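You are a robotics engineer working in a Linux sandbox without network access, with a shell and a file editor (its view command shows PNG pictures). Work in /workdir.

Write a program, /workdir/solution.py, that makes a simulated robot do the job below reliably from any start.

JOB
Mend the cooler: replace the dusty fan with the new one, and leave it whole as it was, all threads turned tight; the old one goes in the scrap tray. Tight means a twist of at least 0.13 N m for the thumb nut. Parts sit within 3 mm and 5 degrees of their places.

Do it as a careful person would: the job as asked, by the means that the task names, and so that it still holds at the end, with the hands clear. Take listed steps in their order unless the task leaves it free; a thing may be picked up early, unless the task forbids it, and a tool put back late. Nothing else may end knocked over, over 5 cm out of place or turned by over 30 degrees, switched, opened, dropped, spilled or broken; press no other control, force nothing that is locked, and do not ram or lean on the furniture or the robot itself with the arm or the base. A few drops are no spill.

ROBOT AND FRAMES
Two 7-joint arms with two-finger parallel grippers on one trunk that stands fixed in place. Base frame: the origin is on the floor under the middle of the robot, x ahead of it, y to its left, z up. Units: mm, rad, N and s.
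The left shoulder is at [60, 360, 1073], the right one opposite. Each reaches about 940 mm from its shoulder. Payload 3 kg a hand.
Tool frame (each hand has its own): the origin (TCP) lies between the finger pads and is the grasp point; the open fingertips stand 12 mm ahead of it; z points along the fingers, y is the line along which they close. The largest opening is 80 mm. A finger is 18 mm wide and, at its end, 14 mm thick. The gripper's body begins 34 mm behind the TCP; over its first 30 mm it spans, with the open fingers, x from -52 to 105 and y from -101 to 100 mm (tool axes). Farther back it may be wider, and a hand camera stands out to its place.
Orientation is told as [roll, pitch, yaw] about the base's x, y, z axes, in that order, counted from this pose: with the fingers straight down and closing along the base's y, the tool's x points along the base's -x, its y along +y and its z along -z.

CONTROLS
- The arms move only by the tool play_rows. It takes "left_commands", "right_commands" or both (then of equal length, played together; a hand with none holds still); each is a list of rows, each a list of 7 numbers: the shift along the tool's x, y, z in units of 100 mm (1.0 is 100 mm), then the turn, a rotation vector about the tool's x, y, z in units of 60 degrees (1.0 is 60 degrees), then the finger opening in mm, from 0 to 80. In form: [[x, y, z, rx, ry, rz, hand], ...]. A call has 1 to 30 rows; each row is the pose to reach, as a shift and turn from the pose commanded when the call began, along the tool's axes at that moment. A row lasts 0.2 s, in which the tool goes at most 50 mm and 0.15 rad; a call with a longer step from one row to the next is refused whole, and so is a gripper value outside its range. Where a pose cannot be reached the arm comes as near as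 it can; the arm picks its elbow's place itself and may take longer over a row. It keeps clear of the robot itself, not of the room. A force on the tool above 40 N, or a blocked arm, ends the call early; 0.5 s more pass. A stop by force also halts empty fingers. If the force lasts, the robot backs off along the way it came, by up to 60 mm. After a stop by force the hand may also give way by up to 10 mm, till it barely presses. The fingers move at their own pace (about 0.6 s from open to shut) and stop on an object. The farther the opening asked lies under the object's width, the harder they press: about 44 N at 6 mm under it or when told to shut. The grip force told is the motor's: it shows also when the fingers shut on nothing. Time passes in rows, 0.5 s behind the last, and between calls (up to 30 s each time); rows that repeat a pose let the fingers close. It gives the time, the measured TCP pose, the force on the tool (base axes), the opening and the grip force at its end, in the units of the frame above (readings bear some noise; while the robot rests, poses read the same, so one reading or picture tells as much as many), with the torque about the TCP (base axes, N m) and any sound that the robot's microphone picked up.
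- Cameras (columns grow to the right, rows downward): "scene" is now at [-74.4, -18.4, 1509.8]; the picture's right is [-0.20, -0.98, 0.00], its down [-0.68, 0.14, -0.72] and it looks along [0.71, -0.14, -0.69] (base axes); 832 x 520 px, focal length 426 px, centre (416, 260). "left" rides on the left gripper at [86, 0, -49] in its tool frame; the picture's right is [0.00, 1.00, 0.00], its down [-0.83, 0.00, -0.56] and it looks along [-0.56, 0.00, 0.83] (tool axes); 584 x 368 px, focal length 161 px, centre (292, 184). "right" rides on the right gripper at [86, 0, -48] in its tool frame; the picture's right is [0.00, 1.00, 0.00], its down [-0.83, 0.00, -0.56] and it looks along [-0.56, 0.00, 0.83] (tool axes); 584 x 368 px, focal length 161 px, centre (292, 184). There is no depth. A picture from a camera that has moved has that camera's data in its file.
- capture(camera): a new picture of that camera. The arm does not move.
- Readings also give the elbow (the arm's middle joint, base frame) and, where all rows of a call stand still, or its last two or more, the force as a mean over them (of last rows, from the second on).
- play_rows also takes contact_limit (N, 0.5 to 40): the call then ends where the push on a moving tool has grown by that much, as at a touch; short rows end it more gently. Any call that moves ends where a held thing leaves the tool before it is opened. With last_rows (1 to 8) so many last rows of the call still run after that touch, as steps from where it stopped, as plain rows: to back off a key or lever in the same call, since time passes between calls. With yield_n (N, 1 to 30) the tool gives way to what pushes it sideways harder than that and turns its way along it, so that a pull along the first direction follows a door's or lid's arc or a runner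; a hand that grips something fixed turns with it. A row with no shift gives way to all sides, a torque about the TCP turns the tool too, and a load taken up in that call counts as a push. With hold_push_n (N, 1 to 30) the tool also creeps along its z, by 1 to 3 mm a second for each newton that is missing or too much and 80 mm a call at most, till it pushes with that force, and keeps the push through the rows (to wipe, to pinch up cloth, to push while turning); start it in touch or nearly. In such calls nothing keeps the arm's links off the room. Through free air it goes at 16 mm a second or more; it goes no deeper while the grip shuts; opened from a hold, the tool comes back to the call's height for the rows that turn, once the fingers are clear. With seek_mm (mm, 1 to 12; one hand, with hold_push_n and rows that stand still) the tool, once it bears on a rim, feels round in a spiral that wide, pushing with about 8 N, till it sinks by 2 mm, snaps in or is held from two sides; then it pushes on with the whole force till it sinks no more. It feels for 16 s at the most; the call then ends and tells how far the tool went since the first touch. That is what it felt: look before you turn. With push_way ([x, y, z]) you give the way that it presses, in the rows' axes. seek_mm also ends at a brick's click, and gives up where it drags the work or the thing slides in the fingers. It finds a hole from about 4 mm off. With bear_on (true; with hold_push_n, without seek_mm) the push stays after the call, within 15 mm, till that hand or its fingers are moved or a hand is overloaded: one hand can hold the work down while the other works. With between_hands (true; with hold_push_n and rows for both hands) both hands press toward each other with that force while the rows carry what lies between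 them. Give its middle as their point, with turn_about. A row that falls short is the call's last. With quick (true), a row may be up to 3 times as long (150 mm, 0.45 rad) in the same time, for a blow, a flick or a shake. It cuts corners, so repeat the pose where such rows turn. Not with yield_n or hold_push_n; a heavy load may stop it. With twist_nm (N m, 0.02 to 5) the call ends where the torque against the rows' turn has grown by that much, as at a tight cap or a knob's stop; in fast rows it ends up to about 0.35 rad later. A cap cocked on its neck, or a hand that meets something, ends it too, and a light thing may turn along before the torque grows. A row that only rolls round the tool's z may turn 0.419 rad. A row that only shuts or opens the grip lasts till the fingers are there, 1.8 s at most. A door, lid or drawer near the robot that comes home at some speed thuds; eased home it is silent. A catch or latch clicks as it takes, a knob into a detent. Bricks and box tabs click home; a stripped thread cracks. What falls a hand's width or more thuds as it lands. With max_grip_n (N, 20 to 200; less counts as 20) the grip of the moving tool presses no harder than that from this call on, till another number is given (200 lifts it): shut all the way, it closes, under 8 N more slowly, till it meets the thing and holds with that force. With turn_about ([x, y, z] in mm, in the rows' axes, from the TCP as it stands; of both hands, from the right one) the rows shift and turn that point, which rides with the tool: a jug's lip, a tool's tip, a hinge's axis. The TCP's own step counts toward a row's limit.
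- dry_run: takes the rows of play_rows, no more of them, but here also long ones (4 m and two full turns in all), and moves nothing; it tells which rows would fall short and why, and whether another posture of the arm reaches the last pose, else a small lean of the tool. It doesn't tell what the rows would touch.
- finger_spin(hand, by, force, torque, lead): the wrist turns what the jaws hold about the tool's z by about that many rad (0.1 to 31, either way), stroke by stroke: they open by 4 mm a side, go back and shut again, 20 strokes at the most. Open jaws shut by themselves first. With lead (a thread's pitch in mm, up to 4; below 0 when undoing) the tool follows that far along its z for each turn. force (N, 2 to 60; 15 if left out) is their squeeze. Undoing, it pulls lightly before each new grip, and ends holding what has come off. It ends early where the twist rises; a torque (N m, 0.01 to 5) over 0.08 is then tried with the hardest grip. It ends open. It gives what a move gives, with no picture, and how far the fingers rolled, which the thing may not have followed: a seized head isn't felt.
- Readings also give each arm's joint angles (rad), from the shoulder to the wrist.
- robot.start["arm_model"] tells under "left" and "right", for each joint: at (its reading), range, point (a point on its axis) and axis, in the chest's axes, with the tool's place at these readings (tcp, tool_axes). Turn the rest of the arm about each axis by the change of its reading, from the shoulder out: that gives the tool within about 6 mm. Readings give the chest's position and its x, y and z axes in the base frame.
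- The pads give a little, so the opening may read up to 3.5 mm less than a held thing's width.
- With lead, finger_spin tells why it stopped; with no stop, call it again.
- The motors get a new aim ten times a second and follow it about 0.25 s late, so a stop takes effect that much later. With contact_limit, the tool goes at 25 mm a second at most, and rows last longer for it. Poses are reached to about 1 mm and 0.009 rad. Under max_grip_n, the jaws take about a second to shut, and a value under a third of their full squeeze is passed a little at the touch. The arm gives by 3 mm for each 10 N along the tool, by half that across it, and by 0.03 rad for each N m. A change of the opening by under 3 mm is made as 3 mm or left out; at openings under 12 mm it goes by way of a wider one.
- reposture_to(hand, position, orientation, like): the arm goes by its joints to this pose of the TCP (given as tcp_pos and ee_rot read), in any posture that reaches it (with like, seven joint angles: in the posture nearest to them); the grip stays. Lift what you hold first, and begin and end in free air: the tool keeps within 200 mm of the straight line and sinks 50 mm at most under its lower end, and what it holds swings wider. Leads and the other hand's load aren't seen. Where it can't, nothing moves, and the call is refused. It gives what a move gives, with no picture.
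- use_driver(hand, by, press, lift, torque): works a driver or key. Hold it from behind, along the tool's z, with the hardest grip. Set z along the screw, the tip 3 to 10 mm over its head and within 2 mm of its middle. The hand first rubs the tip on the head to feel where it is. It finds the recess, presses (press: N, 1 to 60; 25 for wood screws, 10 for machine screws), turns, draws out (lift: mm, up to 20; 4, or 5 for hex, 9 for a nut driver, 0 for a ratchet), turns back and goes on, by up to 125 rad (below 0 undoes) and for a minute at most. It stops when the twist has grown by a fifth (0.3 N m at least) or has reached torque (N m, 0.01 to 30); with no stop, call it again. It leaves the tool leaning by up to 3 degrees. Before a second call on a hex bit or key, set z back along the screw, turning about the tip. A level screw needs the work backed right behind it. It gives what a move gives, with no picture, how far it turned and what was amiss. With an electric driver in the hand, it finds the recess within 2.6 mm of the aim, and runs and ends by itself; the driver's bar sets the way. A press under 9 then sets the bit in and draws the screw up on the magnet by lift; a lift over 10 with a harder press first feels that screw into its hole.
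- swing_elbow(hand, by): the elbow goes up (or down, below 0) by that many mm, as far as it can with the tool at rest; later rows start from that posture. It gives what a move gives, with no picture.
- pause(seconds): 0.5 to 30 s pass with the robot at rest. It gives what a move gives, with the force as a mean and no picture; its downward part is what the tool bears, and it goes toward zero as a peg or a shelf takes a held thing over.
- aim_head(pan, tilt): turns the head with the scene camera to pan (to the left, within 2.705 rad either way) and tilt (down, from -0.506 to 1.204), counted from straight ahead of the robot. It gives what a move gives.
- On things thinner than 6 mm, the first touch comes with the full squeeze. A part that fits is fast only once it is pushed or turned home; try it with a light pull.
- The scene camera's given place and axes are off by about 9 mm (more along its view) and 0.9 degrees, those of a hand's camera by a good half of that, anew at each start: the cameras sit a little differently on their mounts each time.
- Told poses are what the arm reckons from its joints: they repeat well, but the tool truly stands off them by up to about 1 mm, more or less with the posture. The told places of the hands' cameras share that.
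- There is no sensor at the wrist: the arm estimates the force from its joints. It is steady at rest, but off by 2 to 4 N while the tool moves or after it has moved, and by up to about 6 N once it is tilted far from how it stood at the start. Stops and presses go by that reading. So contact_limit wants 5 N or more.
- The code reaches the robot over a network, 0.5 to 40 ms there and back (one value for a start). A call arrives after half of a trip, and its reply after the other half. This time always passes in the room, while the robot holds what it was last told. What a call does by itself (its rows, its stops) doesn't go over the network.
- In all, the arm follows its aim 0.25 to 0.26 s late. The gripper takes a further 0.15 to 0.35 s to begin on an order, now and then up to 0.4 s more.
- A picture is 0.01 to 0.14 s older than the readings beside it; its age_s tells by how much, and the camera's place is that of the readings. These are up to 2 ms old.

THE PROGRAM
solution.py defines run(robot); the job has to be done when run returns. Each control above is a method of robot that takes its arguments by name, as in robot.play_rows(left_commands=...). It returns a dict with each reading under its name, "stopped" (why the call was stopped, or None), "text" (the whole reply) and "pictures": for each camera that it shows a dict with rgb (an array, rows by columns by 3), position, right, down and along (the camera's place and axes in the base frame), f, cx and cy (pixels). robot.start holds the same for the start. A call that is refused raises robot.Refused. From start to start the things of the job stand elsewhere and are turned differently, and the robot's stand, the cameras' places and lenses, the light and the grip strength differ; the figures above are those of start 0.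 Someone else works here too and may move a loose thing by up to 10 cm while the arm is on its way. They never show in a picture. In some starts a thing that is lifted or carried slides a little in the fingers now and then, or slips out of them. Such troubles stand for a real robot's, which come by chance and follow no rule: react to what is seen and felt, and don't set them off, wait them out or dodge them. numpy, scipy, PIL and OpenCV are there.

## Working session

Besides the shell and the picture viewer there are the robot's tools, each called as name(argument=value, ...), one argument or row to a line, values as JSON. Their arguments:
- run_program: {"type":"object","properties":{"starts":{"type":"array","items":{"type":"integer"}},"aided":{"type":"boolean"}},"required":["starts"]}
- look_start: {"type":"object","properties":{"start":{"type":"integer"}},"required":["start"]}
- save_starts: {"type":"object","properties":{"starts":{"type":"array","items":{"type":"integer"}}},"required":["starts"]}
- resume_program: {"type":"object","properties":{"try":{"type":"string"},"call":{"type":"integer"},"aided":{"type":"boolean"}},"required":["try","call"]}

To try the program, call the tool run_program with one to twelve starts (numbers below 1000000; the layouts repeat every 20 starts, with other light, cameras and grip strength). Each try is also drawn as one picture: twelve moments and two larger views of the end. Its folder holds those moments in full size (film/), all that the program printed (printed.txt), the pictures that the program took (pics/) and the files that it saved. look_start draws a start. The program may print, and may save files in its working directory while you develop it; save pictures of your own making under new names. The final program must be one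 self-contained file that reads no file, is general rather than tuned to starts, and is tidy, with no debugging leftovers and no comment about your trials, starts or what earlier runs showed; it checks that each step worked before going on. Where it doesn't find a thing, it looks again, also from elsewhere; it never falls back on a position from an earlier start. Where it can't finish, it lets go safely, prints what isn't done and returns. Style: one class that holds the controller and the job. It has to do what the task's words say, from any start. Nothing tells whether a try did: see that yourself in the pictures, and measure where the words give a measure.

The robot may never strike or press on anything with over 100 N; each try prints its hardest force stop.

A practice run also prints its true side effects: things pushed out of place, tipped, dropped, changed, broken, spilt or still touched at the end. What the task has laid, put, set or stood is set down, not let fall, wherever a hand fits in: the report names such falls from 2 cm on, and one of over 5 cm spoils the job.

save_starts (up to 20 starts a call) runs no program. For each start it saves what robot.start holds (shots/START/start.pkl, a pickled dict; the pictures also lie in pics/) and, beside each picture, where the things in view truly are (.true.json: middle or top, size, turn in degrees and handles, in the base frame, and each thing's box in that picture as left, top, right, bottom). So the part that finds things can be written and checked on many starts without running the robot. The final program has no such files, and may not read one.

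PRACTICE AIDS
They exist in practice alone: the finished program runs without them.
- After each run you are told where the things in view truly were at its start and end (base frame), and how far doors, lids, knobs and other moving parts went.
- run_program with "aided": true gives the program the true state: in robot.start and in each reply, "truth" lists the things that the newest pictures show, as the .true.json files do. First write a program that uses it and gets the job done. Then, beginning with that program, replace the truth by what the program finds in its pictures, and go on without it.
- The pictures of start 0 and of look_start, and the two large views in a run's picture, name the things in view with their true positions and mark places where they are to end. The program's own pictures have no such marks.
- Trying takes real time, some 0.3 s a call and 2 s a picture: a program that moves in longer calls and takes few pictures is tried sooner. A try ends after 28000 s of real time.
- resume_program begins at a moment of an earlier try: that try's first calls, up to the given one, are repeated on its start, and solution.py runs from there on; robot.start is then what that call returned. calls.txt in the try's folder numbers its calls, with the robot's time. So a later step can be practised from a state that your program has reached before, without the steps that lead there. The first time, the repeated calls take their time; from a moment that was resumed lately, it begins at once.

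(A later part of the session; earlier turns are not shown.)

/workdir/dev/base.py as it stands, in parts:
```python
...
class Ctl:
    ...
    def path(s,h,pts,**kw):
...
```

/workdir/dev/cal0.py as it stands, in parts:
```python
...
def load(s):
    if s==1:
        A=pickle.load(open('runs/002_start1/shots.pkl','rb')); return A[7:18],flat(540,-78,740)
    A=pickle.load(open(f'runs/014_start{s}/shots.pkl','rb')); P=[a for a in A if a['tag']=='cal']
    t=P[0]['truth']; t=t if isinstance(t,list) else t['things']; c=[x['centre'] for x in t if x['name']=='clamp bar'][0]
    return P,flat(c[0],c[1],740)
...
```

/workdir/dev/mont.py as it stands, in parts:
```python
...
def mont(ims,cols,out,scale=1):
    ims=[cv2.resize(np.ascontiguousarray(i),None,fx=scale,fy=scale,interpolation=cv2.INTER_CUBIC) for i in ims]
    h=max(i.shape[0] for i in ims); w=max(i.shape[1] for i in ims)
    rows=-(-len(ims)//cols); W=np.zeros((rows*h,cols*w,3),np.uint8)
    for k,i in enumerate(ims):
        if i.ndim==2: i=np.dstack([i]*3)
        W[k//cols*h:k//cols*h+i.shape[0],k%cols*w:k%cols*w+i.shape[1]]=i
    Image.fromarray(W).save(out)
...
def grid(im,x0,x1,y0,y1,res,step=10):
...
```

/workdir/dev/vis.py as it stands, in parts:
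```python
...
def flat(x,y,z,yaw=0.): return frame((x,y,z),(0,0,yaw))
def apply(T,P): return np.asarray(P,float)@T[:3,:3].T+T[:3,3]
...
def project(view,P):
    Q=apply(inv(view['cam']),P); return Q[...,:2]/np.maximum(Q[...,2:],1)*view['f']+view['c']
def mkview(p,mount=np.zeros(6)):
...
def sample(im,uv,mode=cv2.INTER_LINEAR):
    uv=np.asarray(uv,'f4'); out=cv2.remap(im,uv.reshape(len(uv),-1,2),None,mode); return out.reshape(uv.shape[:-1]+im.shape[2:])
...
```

View /workdir/v/a.png

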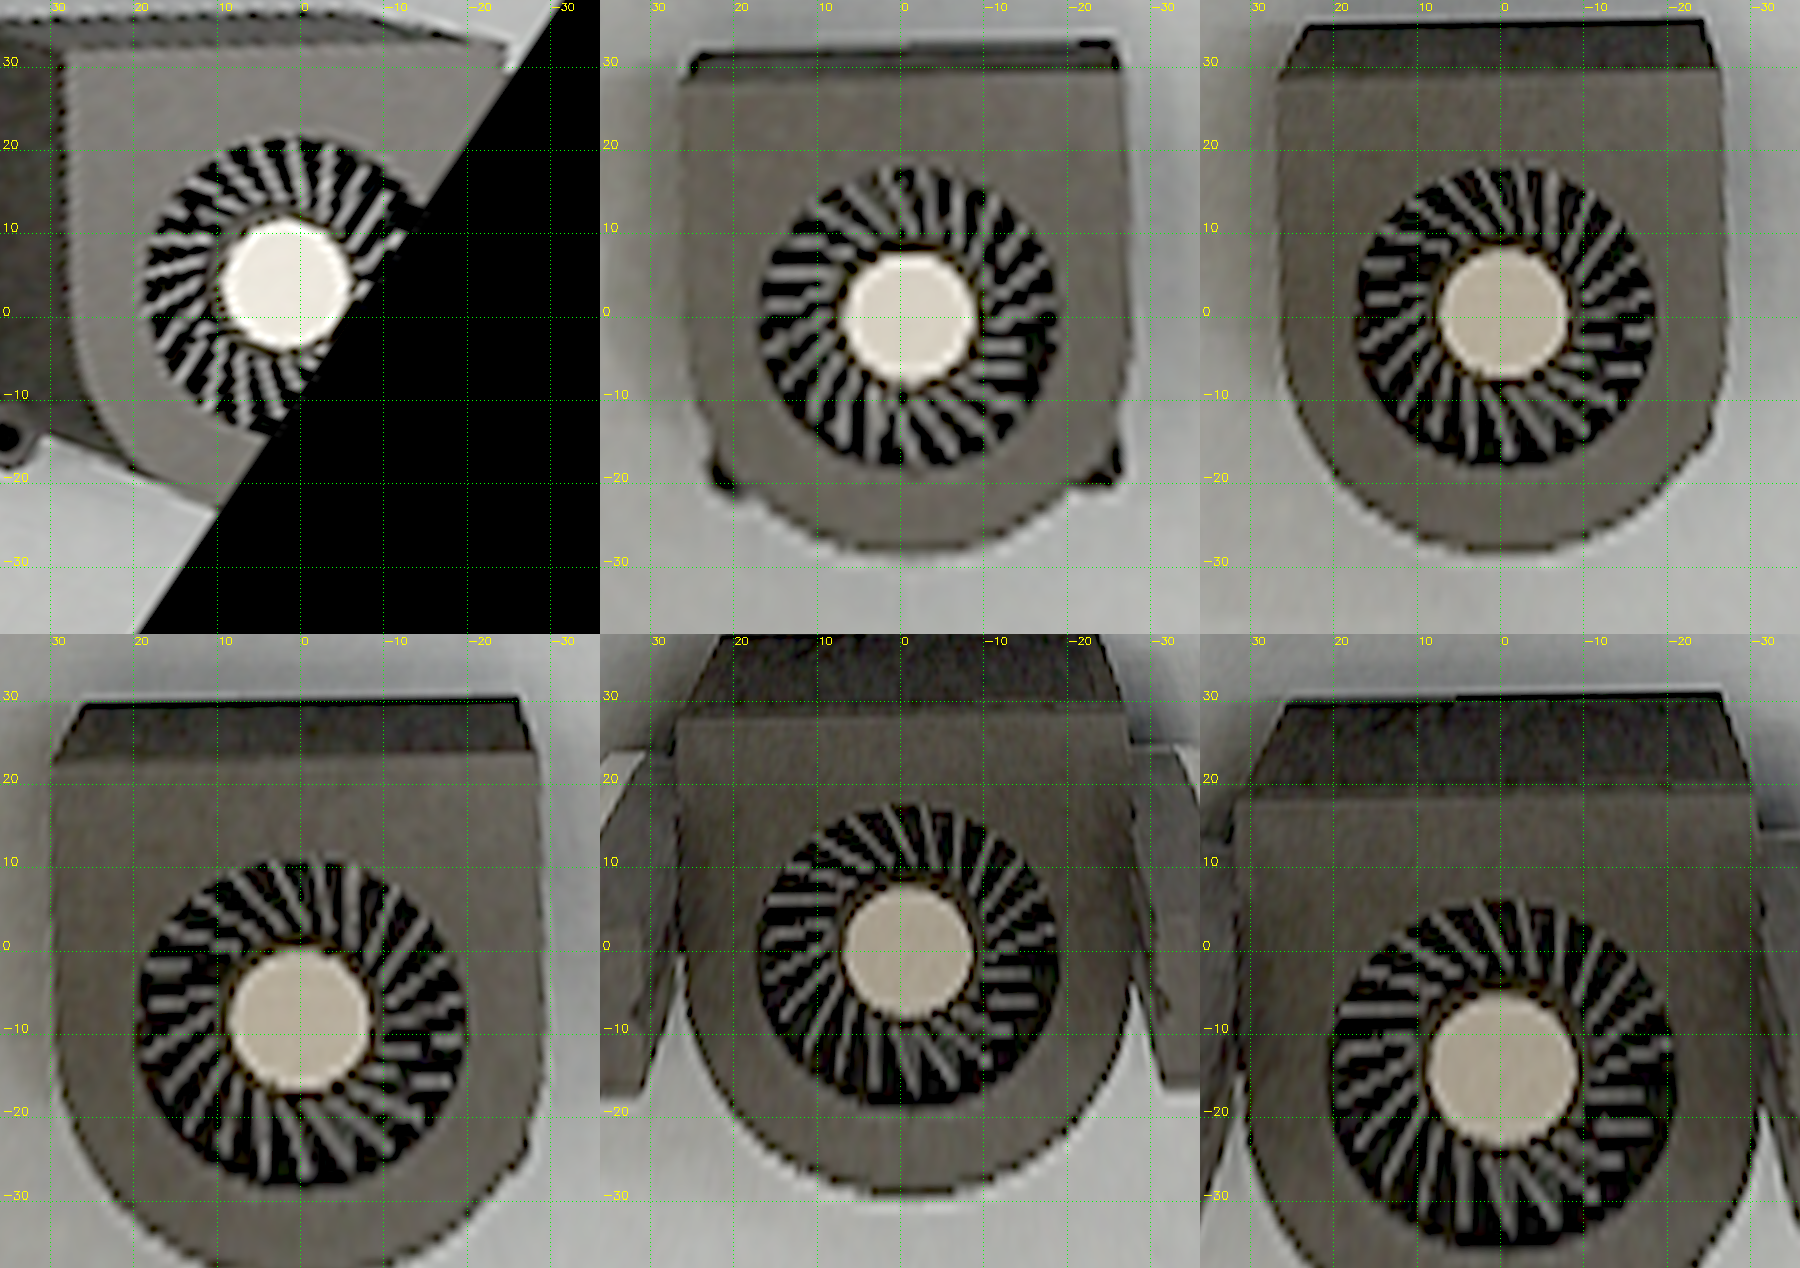

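```bash
cd /workdir; python - <<'E'
import pickle
s=pickle.load(open('shots/0/start.pkl','rb'))
for h in('left','right'):
    m=s['arm_model'][h]; print(h,[j['range'] for j in m['joints']] if 'joints' in m else m.keys())
print([k for k in s if k not in('pictures','text','arm_model')])
E
cat > /tmp/t.py <<'E'
import sys; sys.path.insert(0,'dev')
from cal0 import *
from mont import grid
m=np.load('dev/m1.npy')
def plan(v,T,z,x0,x1,y0,y1,res=.14):
    X,Yy=np.meshgrid(np.arange(x1,x0,-res),np.arange(y1,y0,-res),indexing='ij')
    im=sample(v['rgb'],project(v,apply(T,np.stack([X,Yy,0*X+z],-1))),cv2.INTER_CUBIC)
    return grid((255*(im.clip(0,255)/255)**.6).astype('u1'),x0,x1,y0,y1,res)
C=pickle.load(open('runs/009_start1/shots.pkl','rb'))
for c in C[6:10]: print(c['position'],c['along'],c['age_s'])
T=flat(400-26.8,-190+26,740)
mont([plan(mkview(c,m),T,15,-28,40,-135,30) for c in C[7:10]],1,'v/a.png')
E
python /tmp/t.py
```

```text
left dict_keys(['at', 'range', 'point', 'axis', 'slides', 'tcp', 'tool_axes'])
right dict_keys(['at', 'range', 'point', 'axis', 'slides', 'tcp', 'tool_axes'])
['stopped', 'time_s', 'left_tcp_pos', 'left_ee_rot', 'left_wrist_force', 'left_moment', 'left_width', 'left_finger_force', 'left_joint angles', 'left_elbow', 'right_tcp_pos', 'right_ee_rot', 'right_wrist_force', 'right_moment', 'right_width', 'right_finger_force', 'right_joint angles', 'right_elbow', 'chest position', 'chest axes', 'head pan, tilt']
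[ 400.  -275.8  833.8] [-0.0023  0.5601 -0.8284] 0.051
[ 377.9 -216.2  894.3] [ 0.0956  0.0077 -0.9954] 0.036
[ 298.7 -214.7  838.5] [ 0.5636  0.0028 -0.826 ] 0.02
[ 468.7 -235.5  838.7] [-0.5474  0.133  -0.8263] 0.038
```

View /workdir/v/a.png

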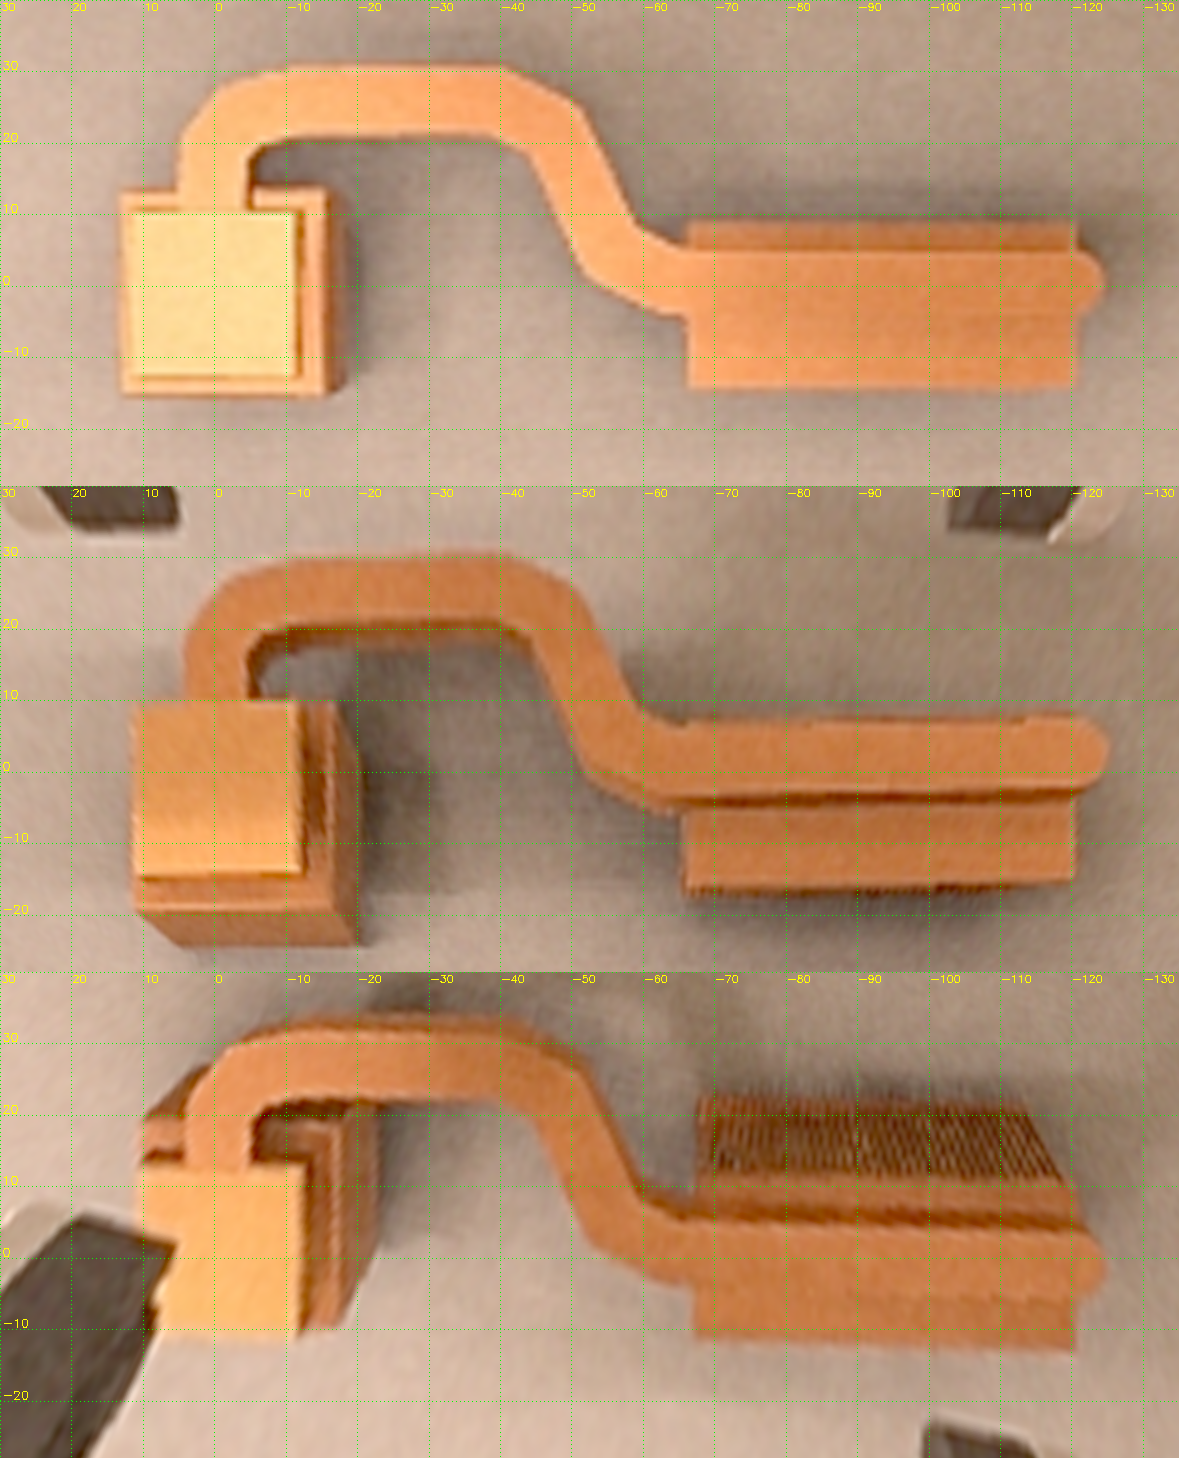

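```bash
cd /workdir; ls; ls dev runs; cat dev/vis.py
```

```text
dev
pics
runs
shots
solution.py
start0
v
dev:
ba.py
ba0.py
base.py
cal.pkl
cal0.py
m0.npy
m1.npy
mont.py
vis.py

runs:
002_start1
003_start1
004_start1
005_start1
006_start1
007_start1
008_start1
009_start1
010_start1
011_start1
012_start1
013_start1
014_start0
014_start10
014_start11
014_start13
014_start14
014_start2
014_start3
014_start4
014_start5
014_start6
014_start7
014_start9
import numpy as np, cv2
from scipy.optimize import least_squares
from scipy.spatial.transform import Rotation as Rot
inv=np.linalg.inv
def frame(p=(0,0,0),w=(0,0,0)):
    T=np.eye(4); T[:3,:3]=Rot.from_rotvec(w).as_matrix(); T[:3,3]=p; return T
def flat(x,y,z,yaw=0.): return frame((x,y,z),(0,0,yaw))
def apply(T,P): return np.asarray(P,float)@T[:3,:3].T+T[:3,3]
BRIGHT,DARK=(.33,.33,.33),(-.33,-.33,-.33)
YELLOW,COPPER,BLUE,RED=(.4,.5,-.9),(.9,0,-.9),(-1,0,1),(1,-.5,-.5)
def outline(corners,z,tint,wall=0.,gap=2.):
    """Edge points along a line that runs anticlockwise round a face: x,y,z, outward normal, wall, tint."""
    C=np.array(corners,float); rows=[]
    for a,b in zip(C,C[1:]):
        L=np.linalg.norm(b-a); t=(b-a)/L; n=max(1,round(L/gap))
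        rows+=[[*(a+(b-a)*(k+.5)/n),z,t[1],-t[0],wall,*tint] for k in range(n)]
    return np.array(rows)
def ring(x,y,r,z,tint,wall=0.,n=24,arc=(0,360)):
    a=np.radians(arc[0]+(np.arange(n)+.5)/n*(arc[1]-arc[0]))
    return np.array([[x+r*np.cos(t),y+r*np.sin(t),z,np.cos(t),np.sin(t),wall,*tint] for t in a])
def box(x0,x1,y0,y1,z,tint,wall=0.,gap=2.): return outline([(x0,y0),(x1,y0),(x1,y1),(x0,y1),(x0,y0)],z,tint,wall,gap)
def shifted(S,p):
    S=S.copy(); S[:,:3]+=p; return S
def project(view,P):
    Q=apply(inv(view['cam']),P); return Q[...,:2]/np.maximum(Q[...,2:],1)*view['f']+view['c']
def mkview(p,mount=np.zeros(6)):
    T=np.eye(4); T[:3,:3]=Rot.from_matrix(np.array([p['right'],p['down'],p['along']]).T).as_matrix(); T[:3,3]=p['position']
    v=dict(rgb=p['rgb'].astype('f4'),told=T,cam=T@frame(mount[:3],mount[3:]),f=p['f'],c=np.array([p['cx']-.5,p['cy']-.5]))
    v['free']=np.ones(p['rgb'].shape[:2],'u1')
    if p.get('tcp') is not None:
        tool=np.eye(4); tool[:3,3],tool[:3,:3]=p['tcp']; v['tool']=tool; w=p.get('width',80)/2
        hulls=[[(x,y,z) for x in(-30,22) for y in(-104,104) for z in(-33,-45)]]
        for s in(-1,1):
            hulls.append([(x,s*(w+y),z) for x in(-10,10) for y in(.5,16) for z in(-12,13)])
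            hulls.append([(x,s*(w+y),z) for x in(-12,13) for y,z in((5,-5),(19,-5),(12,-45),(46,-45))])
        for h in hulls: cv2.fillConvexPoly(v['free'],cv2.convexHull(project(v,apply(tool,h)).round().astype('i4')),0)
    return v
def sample(im,uv,mode=cv2.INTER_LINEAR):
    uv=np.asarray(uv,'f4'); out=cv2.remap(im,uv.reshape(len(uv),-1,2),None,mode); return out.reshape(uv.shape[:-1]+im.shape[2:])
RAW=True; K=12; THR=.12
def measure(view,S,pose,reach):
    P=S[:,:3].copy(); N=np.c_[S[:,3:5],np.zeros(len(S))]
    eye=apply(inv(pose),view['cam'][:3,3])
    P[:,2]-=S[:,5]*(((eye-P)*N).sum(1)>0)
    uv=project(view,apply(pose,P)); t=project(view,apply(pose,P+np.cross((0,0,1),N)*.1))-uv
    t/=np.linalg.norm(t,axis=1,keepdims=True)+1e-12; n=t[:,::-1]*(1,-1)
    n*=np.sign(((project(view,apply(pose,P+N*.1))-uv)*n).sum(1))[:,None]
    seen=sample(view['free'],uv[:,None]+n[:,None]*np.array([-2,0,2])[:,None],cv2.INTER_NEAREST).all(1)
    s=np.arange(-reach-1.5,reach+1.6,.25)
    c=sample(view['rgb'],uv[:,None,None]+n[:,None,None]*s[:,None,None]+t[:,None,None]*np.array([-.7,.7])[:,None],cv2.INTER_CUBIC).mean(2).clip(0)
    tone=(np.log(c+K)*S[:,None,6:9]).sum(2); step=tone[:,:-8]-tone[:,8:]; s=s[4:-4]
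    k=(step*(1-.4*(s/reach)**2))[:,2:-2].argmax(1)+2; i=np.arange(len(S)); size=step[i,k]
    if RAW:
        d=c[:,:-8]-c[:,8:]; step=(d*d[i,k][:,None]).sum(2)
    for _ in range(3): k=np.clip(k+np.sign(step[i,k+1]-step[i,k-1]).astype(int)*(np.maximum(step[i,k+1],step[i,k-1])>step[i,k]),1,len(s)-2)
    a,b,e=step[i,k-1],step[i,k],step[i,k+1]; off=s[k]+.25*np.clip(.5*(a-e)/np.minimum(a-2*b+e,-1e-9),-1,1)
    ok=seen&(size>THR)
    return dict(P=P[ok],uv=(uv+n*off[:,None])[ok],n=n[ok],w=np.minimum(1,size[ok]/.4),seen=seen,ok=ok,off=off)
def misfit(view,m,pose): return ((project(view,apply(pose,m['P']))-m['uv'])*m['n']).sum(1)*m['w']
def solve(fun,sigma,scale):
    """Robust Gauss-Newton with a prior of the given spread on each unknown."""
    sigma=np.array(sigma,float); x=np.zeros(len(sigma))
    for it in range(6):
        r=fun(x*sigma); J=np.stack([(fun((x+e*1e-3)*sigma)-r)/1e-3 for e in np.eye(len(x))],1)
        w=1/(1+(r/scale)**2)/.5**2
        x-=np.linalg.solve((J.T*w)@J+np.eye(len(x)),(J.T*w)@r+x)
    return x*sigma
PLANAR=(10,10,1e-3,1e-5,1e-5,.3)
def fit(view,S,pose,sigma=PLANAR,reaches=(5,3,2,1.5)):
    for reach in reaches:
        m=measure(view,S,pose,reach)
        if len(m['P'])<6: return pose,0.
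        x=solve(lambda x:misfit(view,m,pose@frame(x[:3],x[3:])),sigma,reach/4); pose=pose@frame(x[:3],x[3:])
    m=measure(view,S,pose,2)
    return pose,(m['ok']&(np.abs(m['off'])<.8)).sum()/max(m['seen'].sum(),len(S)/3)
def overlay(view,S,pose,zoom=5,pad=12,reach=2):
    m=measure(view,S,pose,reach); P=S[:,:3].copy(); N=np.c_[S[:,3:5],np.zeros(len(S))]; eye=apply(inv(pose),view['cam'][:3,3]); P[:,2]-=S[:,5]*(((eye-P)*N).sum(1)>0)
    uv=project(view,apply(pose,P)); lo=np.clip(uv.min(0)-pad,0,[570,355]).astype(int); hi=np.clip(uv.max(0)+pad,lo+5,[584,368]).astype(int)
    im=(view['rgb']/255)**.7*255*(.75+.25*view['free'][...,None]); im=cv2.resize(im[lo[1]:hi[1],lo[0]:hi[0]].astype('u1'),None,fx=zoom,fy=zoom,interpolation=cv2.INTER_CUBIC)
    for q,ok,seen,off in zip(uv,m['ok'],m['seen'],m['off']):
        cv2.circle(im,tuple(((q-lo+.5)*zoom-.5).round().astype(int).tolist()),1,(0,255,0) if ok and abs(off)<.8 else (255,0,255) if seen else (0,0,255),-1)
    return im
def plan_view(view,centre,z,half,res):
    """The picture redrawn on a level plane: rows along x, columns along y."""
    a=np.arange(-half,half+1)*res
    uv=project(view,np.stack(np.broadcast_arrays(centre[0]+a[:,None],centre[1]+a,z),-1))
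    return sample(view['rgb'],uv),sample(view['free'],uv,cv2.INTER_NEAREST)
def search(view,S,centre,span,yaws,res=1.,count=3):
    """Likely level poses of a shape within span of centre, best first."""
    r=int(np.abs(np.hypot(S[:,0],S[:,1])).max()/res)+3; half=int(span/res); layers=[]
    for key in np.unique(S[:,[2,6,7,8]],axis=0):
        im,free=plan_view(view,centre,centre[2]+key[0],half+r,res)
        tone=cv2.GaussianBlur(np.log(im+K)@key[1:].astype('f4'),(0,0),1)
        g=-np.dstack(np.gradient(tone)); g*=cv2.erode(free,np.ones((7,7)))[...,None]/(np.linalg.norm(g,axis=2,keepdims=True)+.04)
        layers.append((S[(S[:,[2,6,7,8]]==key).all(1)],np.fft.rfft2(g,axes=(0,1))))
    n=2*(half+r)+1; scores=[]
    for yaw in yaws:
        R=flat(0,0,0,yaw)[:2,:2]; total=0
        for E,G in layers:
            T=np.zeros((n,n,2),'f4'); ij=np.round(E[:,:2]@R.T/res).astype(int); np.add.at(T,(ij[:,0],ij[:,1]),E[:,3:5]@R.T)
            total=total+(G*np.fft.rfft2(T,axes=(0,1)).conj()).sum(2)
        scores.append(np.fft.irfft2(total,(n,n))[r:-r,r:-r]/len(S))
    scores=np.array(scores); best=scores.max(0); out=[]
    for _ in range(count):
        i,j=np.unravel_index(best.argmax(),best.shape)
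        out.append((flat(centre[0]+(i-half)*res,centre[1]+(j-half)*res,centre[2],yaws[scores[:,i,j].argmax()]),best[i,j]))
        k=int(6/res); best[max(0,i-k):i+k+1,max(0,j-k):j+k+1]=-1
    return out
```

```bash
cd /workdir; cat dev/cal0.py; cat dev/base.py; cat dev/mont.py
```

```text
import sys; sys.path.insert(0,'dev')
import pickle,json
from vis import *; from mont import mont
def feats(g):
    return [ring(*g[i][:4],t,n=n) for i,(t,n) in enumerate([(BRIGHT,14)]*5+[(DARK,12)]*2+[(YELLOW,28)]*2+[(DARK,36),(BRIGHT,20)])]
G0=np.array([[x-540,y+78,3.8,14] for x,y in((460,-26),(460,-116),(460,-202),(562,-120),(564,-26))]+[[0,30,2,47],[0,-30,2,47],[0,30,9,47],[0,-30,9,47],[-37.7,-94,18,26],[-37.7,-94,7.7,26]],float)
def calibrate(P,S,pose,zs=5):
    V=[mkview(p) for p in P]; M=[]; mount=np.zeros(6)
    for v in V:
        c=[fit(v,S,B,(5,5,8,.02,.02,.05),(4,3,2)) for dz in(-8,0,8) for B,_ in search(v,S,pose[:3,3]+(0,0,dz),18,[0.],count=1)]
        B,q=max(c,key=lambda c:c[1]); M.append(measure(v,S,B,2))
    for it in range(4):
        def f(x):
            d=frame(x[:3],x[3:6]); B=pose@flat(*x[6:])
            return np.concatenate([misfit(dict(v,cam=v['cam']@d),m,B) for v,m in zip(V,M)])
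        x=solve(f,[5,5,8,.02,.02,.02,5,5,zs,.02],(3,1,.5,.5)[it]); mount=mount+x[:6]; pose=pose@flat(*x[6:])
        V=[mkview(p,mount) for p in P]; M=[measure(v,S,pose,(4,3,2,2)[it]) for v in V]
    return mount,pose,V,[((m['ok']&(abs(m['off'])<.8)).sum()/m['seen'].sum()).round(2) for m in M]
def load(s):
    if s==1:
        A=pickle.load(open('runs/002_start1/shots.pkl','rb')); return A[7:18],flat(540,-78,740)
    A=pickle.load(open(f'runs/014_start{s}/shots.pkl','rb')); P=[a for a in A if a['tag']=='cal']
    t=P[0]['truth']; t=t if isinstance(t,list) else t['things']; c=[x['centre'] for x in t if x['name']=='clamp bar'][0]
    return P,flat(c[0],c[1],740)
if __name__=='__main__':
  np.set_printoptions(suppress=True,linewidth=200); R={}; G=G0.copy()
  for rnd in range(3):
    S=np.vstack(feats(G)); VV=[]
    for s in(1,0,2,3,6,9,10,13,14):
        P,B=load(s); m,pose,V,q=calibrate(P,S,B); R[s]=(m,pose); VV+=[(v,pose) for v in V]
        print(s,m[:3].round(1),m[3:].round(4),(pose[:3,3]-B[:3,3]).round(2),round(pose[1,0],4),np.array(q))
    for i,F in enumerate(feats(G)):
        M=[measure(v,F,B,2.5) for v,B in VV]
        def f(x):
            out=[]
            for (v,B),m in zip(VV,M):
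                P=m['P'].copy(); P[:,:2]+=x[:2]+(P[:,:2]-G[i,:2])/G[i,2]*x[2]; P[:,2]+=x[3]; out.append(misfit(v,dict(m,P=P),B))
            return np.concatenate(out)
        x=solve(f,[2,2,1,2],.5); G[i]+=x; print(' ',G[i].round(2),np.median(abs(f(x))).round(2))
  pickle.dump(R,open('dev/cal.pkl','wb'))
import numpy as np, pickle, time
from scipy.spatial.transform import Rotation as Rot
R0=np.diag([-1.,1,-1])
def rpy(r,p,y): return Rot.from_euler('xyz',[r,p,y]).as_matrix()@R0
def Y(y): return rpy(0,0,y)
class Ctl:
    def __init__(s,robot):
        s.r=robot; s.last=robot.start; s.cmd={}; s.grip={}
        for h in('left','right'):
            s.cmd[h]=s.pose(h); s.grip[h]=s.last[h+'_width']
        s.shots=[]
    def pose(s,h): return np.array(s.last[h+'_tcp_pos'],float), rpy(*s.last[h+'_ee_rot'])
    def path(s,h,pts,**kw):
        p0,Q=s.cmd[h]; rows=[]
        for p,R,g in pts:
            rows.append([round(float(x),3) for x in (*(Q.T@(np.array(p,float)-p0)/100),*(Rot.from_matrix(Q.T@R).as_rotvec()/(np.pi/3)),g)])
        s.last=s.r.play_rows(**{h+'_commands':rows},**kw); s.grip[h]=g; r=np.array(rows[-1])
        s.cmd[h]=(p0+Q@r[:3]*100,Q@Rot.from_rotvec(r[3:6]*np.pi/3).as_matrix())
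        if s.last['stopped'] and 'contact_limit' not in kw and 'twist_nm' not in kw: print('!!!',s.last['stopped'])
        if s.last['stopped'] or 'hold_push_n' in kw: s.cmd[h]=s.pose(h)
        return s.last
    def move(s,h,p,R=None,g=None,step=45,hold=0,ang=0.14,**kw):
        p0,Q=s.cmd[h]; R=Q if R is None else R; g=s.grip[h] if g is None else g
        d=np.array(p,float)-p0; w=Rot.from_matrix(Q.T@R).as_rotvec()
        n=int(max(1,np.ceil(np.linalg.norm(d)/step),np.ceil(np.linalg.norm(w)/ang)))
        pts=[(p0+d*k/n,Q@Rot.from_rotvec(w*k/n).as_matrix(),g) for k in range(1,n+1)]
        return s.path(h,pts+[pts[-1]]*hold,**kw)
    def fine(s,h,p,R=None,g=None,tol=0.3,**kw):
        R=s.cmd[h][1] if R is None else R
        s.move(h,p,R,g,**kw)
        for k in range(3):
            e=np.array(p)-s.pose(h)[0]
            if np.linalg.norm(e)<tol: break
            s.cmd[h]=s.pose(h); s.move(h,p,R)
        print('  fine',k,np.round(np.array(p)-s.pose(h)[0],2))
    def snap(s,c,tag=''):
        o=s.r.capture(camera=c); p=dict(o['pictures'][c]); p['tag']=tag; p['cam']=c
        p['tcp']=s.pose(c) if c!='scene' else None
        p['truth']=o.get('truth'); p['width']=s.last['right_width']
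        s.shots.append(p); pickle.dump(s.shots,open('shots.pkl','wb')); return p
    def show(s,t='',h='right'):
        o=s.last
        print(t,o[h+'_tcp_pos'],o[h+'_ee_rot'],'F',o[h+'_wrist_force'],'M',o[h+'_moment'],'w',o[h+'_width'],o[h+'_finger_force'],'t',o['time_s'])
        known=('stops so','time_s','left_','right_','chest','head','right joints','left joints')
        for l in o['text'].split('\n'):
            if not l.startswith(known): print('    TEXT',l[:300])
    def tr(s,p,names=('nut','bar','pipe','fan')):
        print('    TRUTH',[(t['name'][:9],t['centre'],t['yaw'],t['tilt']) for t in (p['truth'] if isinstance(p['truth'],list) else p['truth']['things']) if any(n in t['name'] for n in names)])
    def spin(s,h='right',**kw):
        s.last=s.r.finger_spin(hand=h,**kw); print('spin',kw); s.show(h=h); s.cmd[h]=s.pose(h); s.grip[h]=s.last[h+'_width']
    def strokes(s,xy,z,a,b,n,dz,shut=15,opn=24,m=3):
        pts=[]
        for k in range(n):
            pts+=[([*xy,z],Y(a),shut)]+[([*xy,z+dz*q/m],Y(a+(b-a)*q/m),shut) for q in range(1,m+1)]
            z+=dz
            pts+=[([*xy,z],Y(b),opn)]+[([*xy,z],Y(b+(a-b)*q/m),opn) for q in range(1,m+1)]
        s.path('right',pts); return z
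H='right'; Q=np.pi/2
import sys,pickle,numpy as np,cv2
from PIL import Image
def mont(ims,cols,out,scale=1):
    ims=[cv2.resize(np.ascontiguousarray(i),None,fx=scale,fy=scale,interpolation=cv2.INTER_CUBIC) for i in ims]
    h=max(i.shape[0] for i in ims); w=max(i.shape[1] for i in ims)
    rows=-(-len(ims)//cols); W=np.zeros((rows*h,cols*w,3),np.uint8)
    for k,i in enumerate(ims):
        if i.ndim==2: i=np.dstack([i]*3)
        W[k//cols*h:k//cols*h+i.shape[0],k%cols*w:k%cols*w+i.shape[1]]=i
    Image.fromarray(W).save(out)
def ortho(p,z,x0,x1,y0,y1,res=0.25):
    xs=np.arange(x1,x0,-res); ys=np.arange(y1,y0,-res)
    X,Y=np.meshgrid(xs,ys,indexing='ij'); P=np.stack([X,Y,np.full_like(X,z)],-1)-p['position']
    d=P@p['along']; u=p['cx']+p['f']*(P@p['right'])/d; v=p['cy']+p['f']*(P@p['down'])/d
    return cv2.remap(p['rgb'],(u-.5).astype('f4'),(v-.5).astype('f4'),cv2.INTER_CUBIC)
def grid(im,x0,x1,y0,y1,res,step=10):
    im=im.copy()
    for x in range(int(np.ceil(x0/step))*step,int(x1)+1,step):
        r=int(round((x1-x)/res)); 
        if 0<=r<im.shape[0]: im[r,::4]=(0,255,0); cv2.putText(im,str(x),(2,r-2),0,0.4,(255,255,0),1)
    for y in range(int(np.ceil(y0/step))*step,int(y1)+1,step):
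        c=int(round((y1-y)/res)); 
        if 0<=c<im.shape[1]: im[::4,c]=(0,255,0); cv2.putText(im,str(y),(c+1,10),0,0.35,(255,255,0),1)
    return im
def bright(im,g=0.7):
    im=im.astype('f4'); m=im.reshape(-1,3).mean(0); im=im*(m.mean()/m)**0.7
    return (255*np.clip(im/255,0,1)**g).astype('u1')
```

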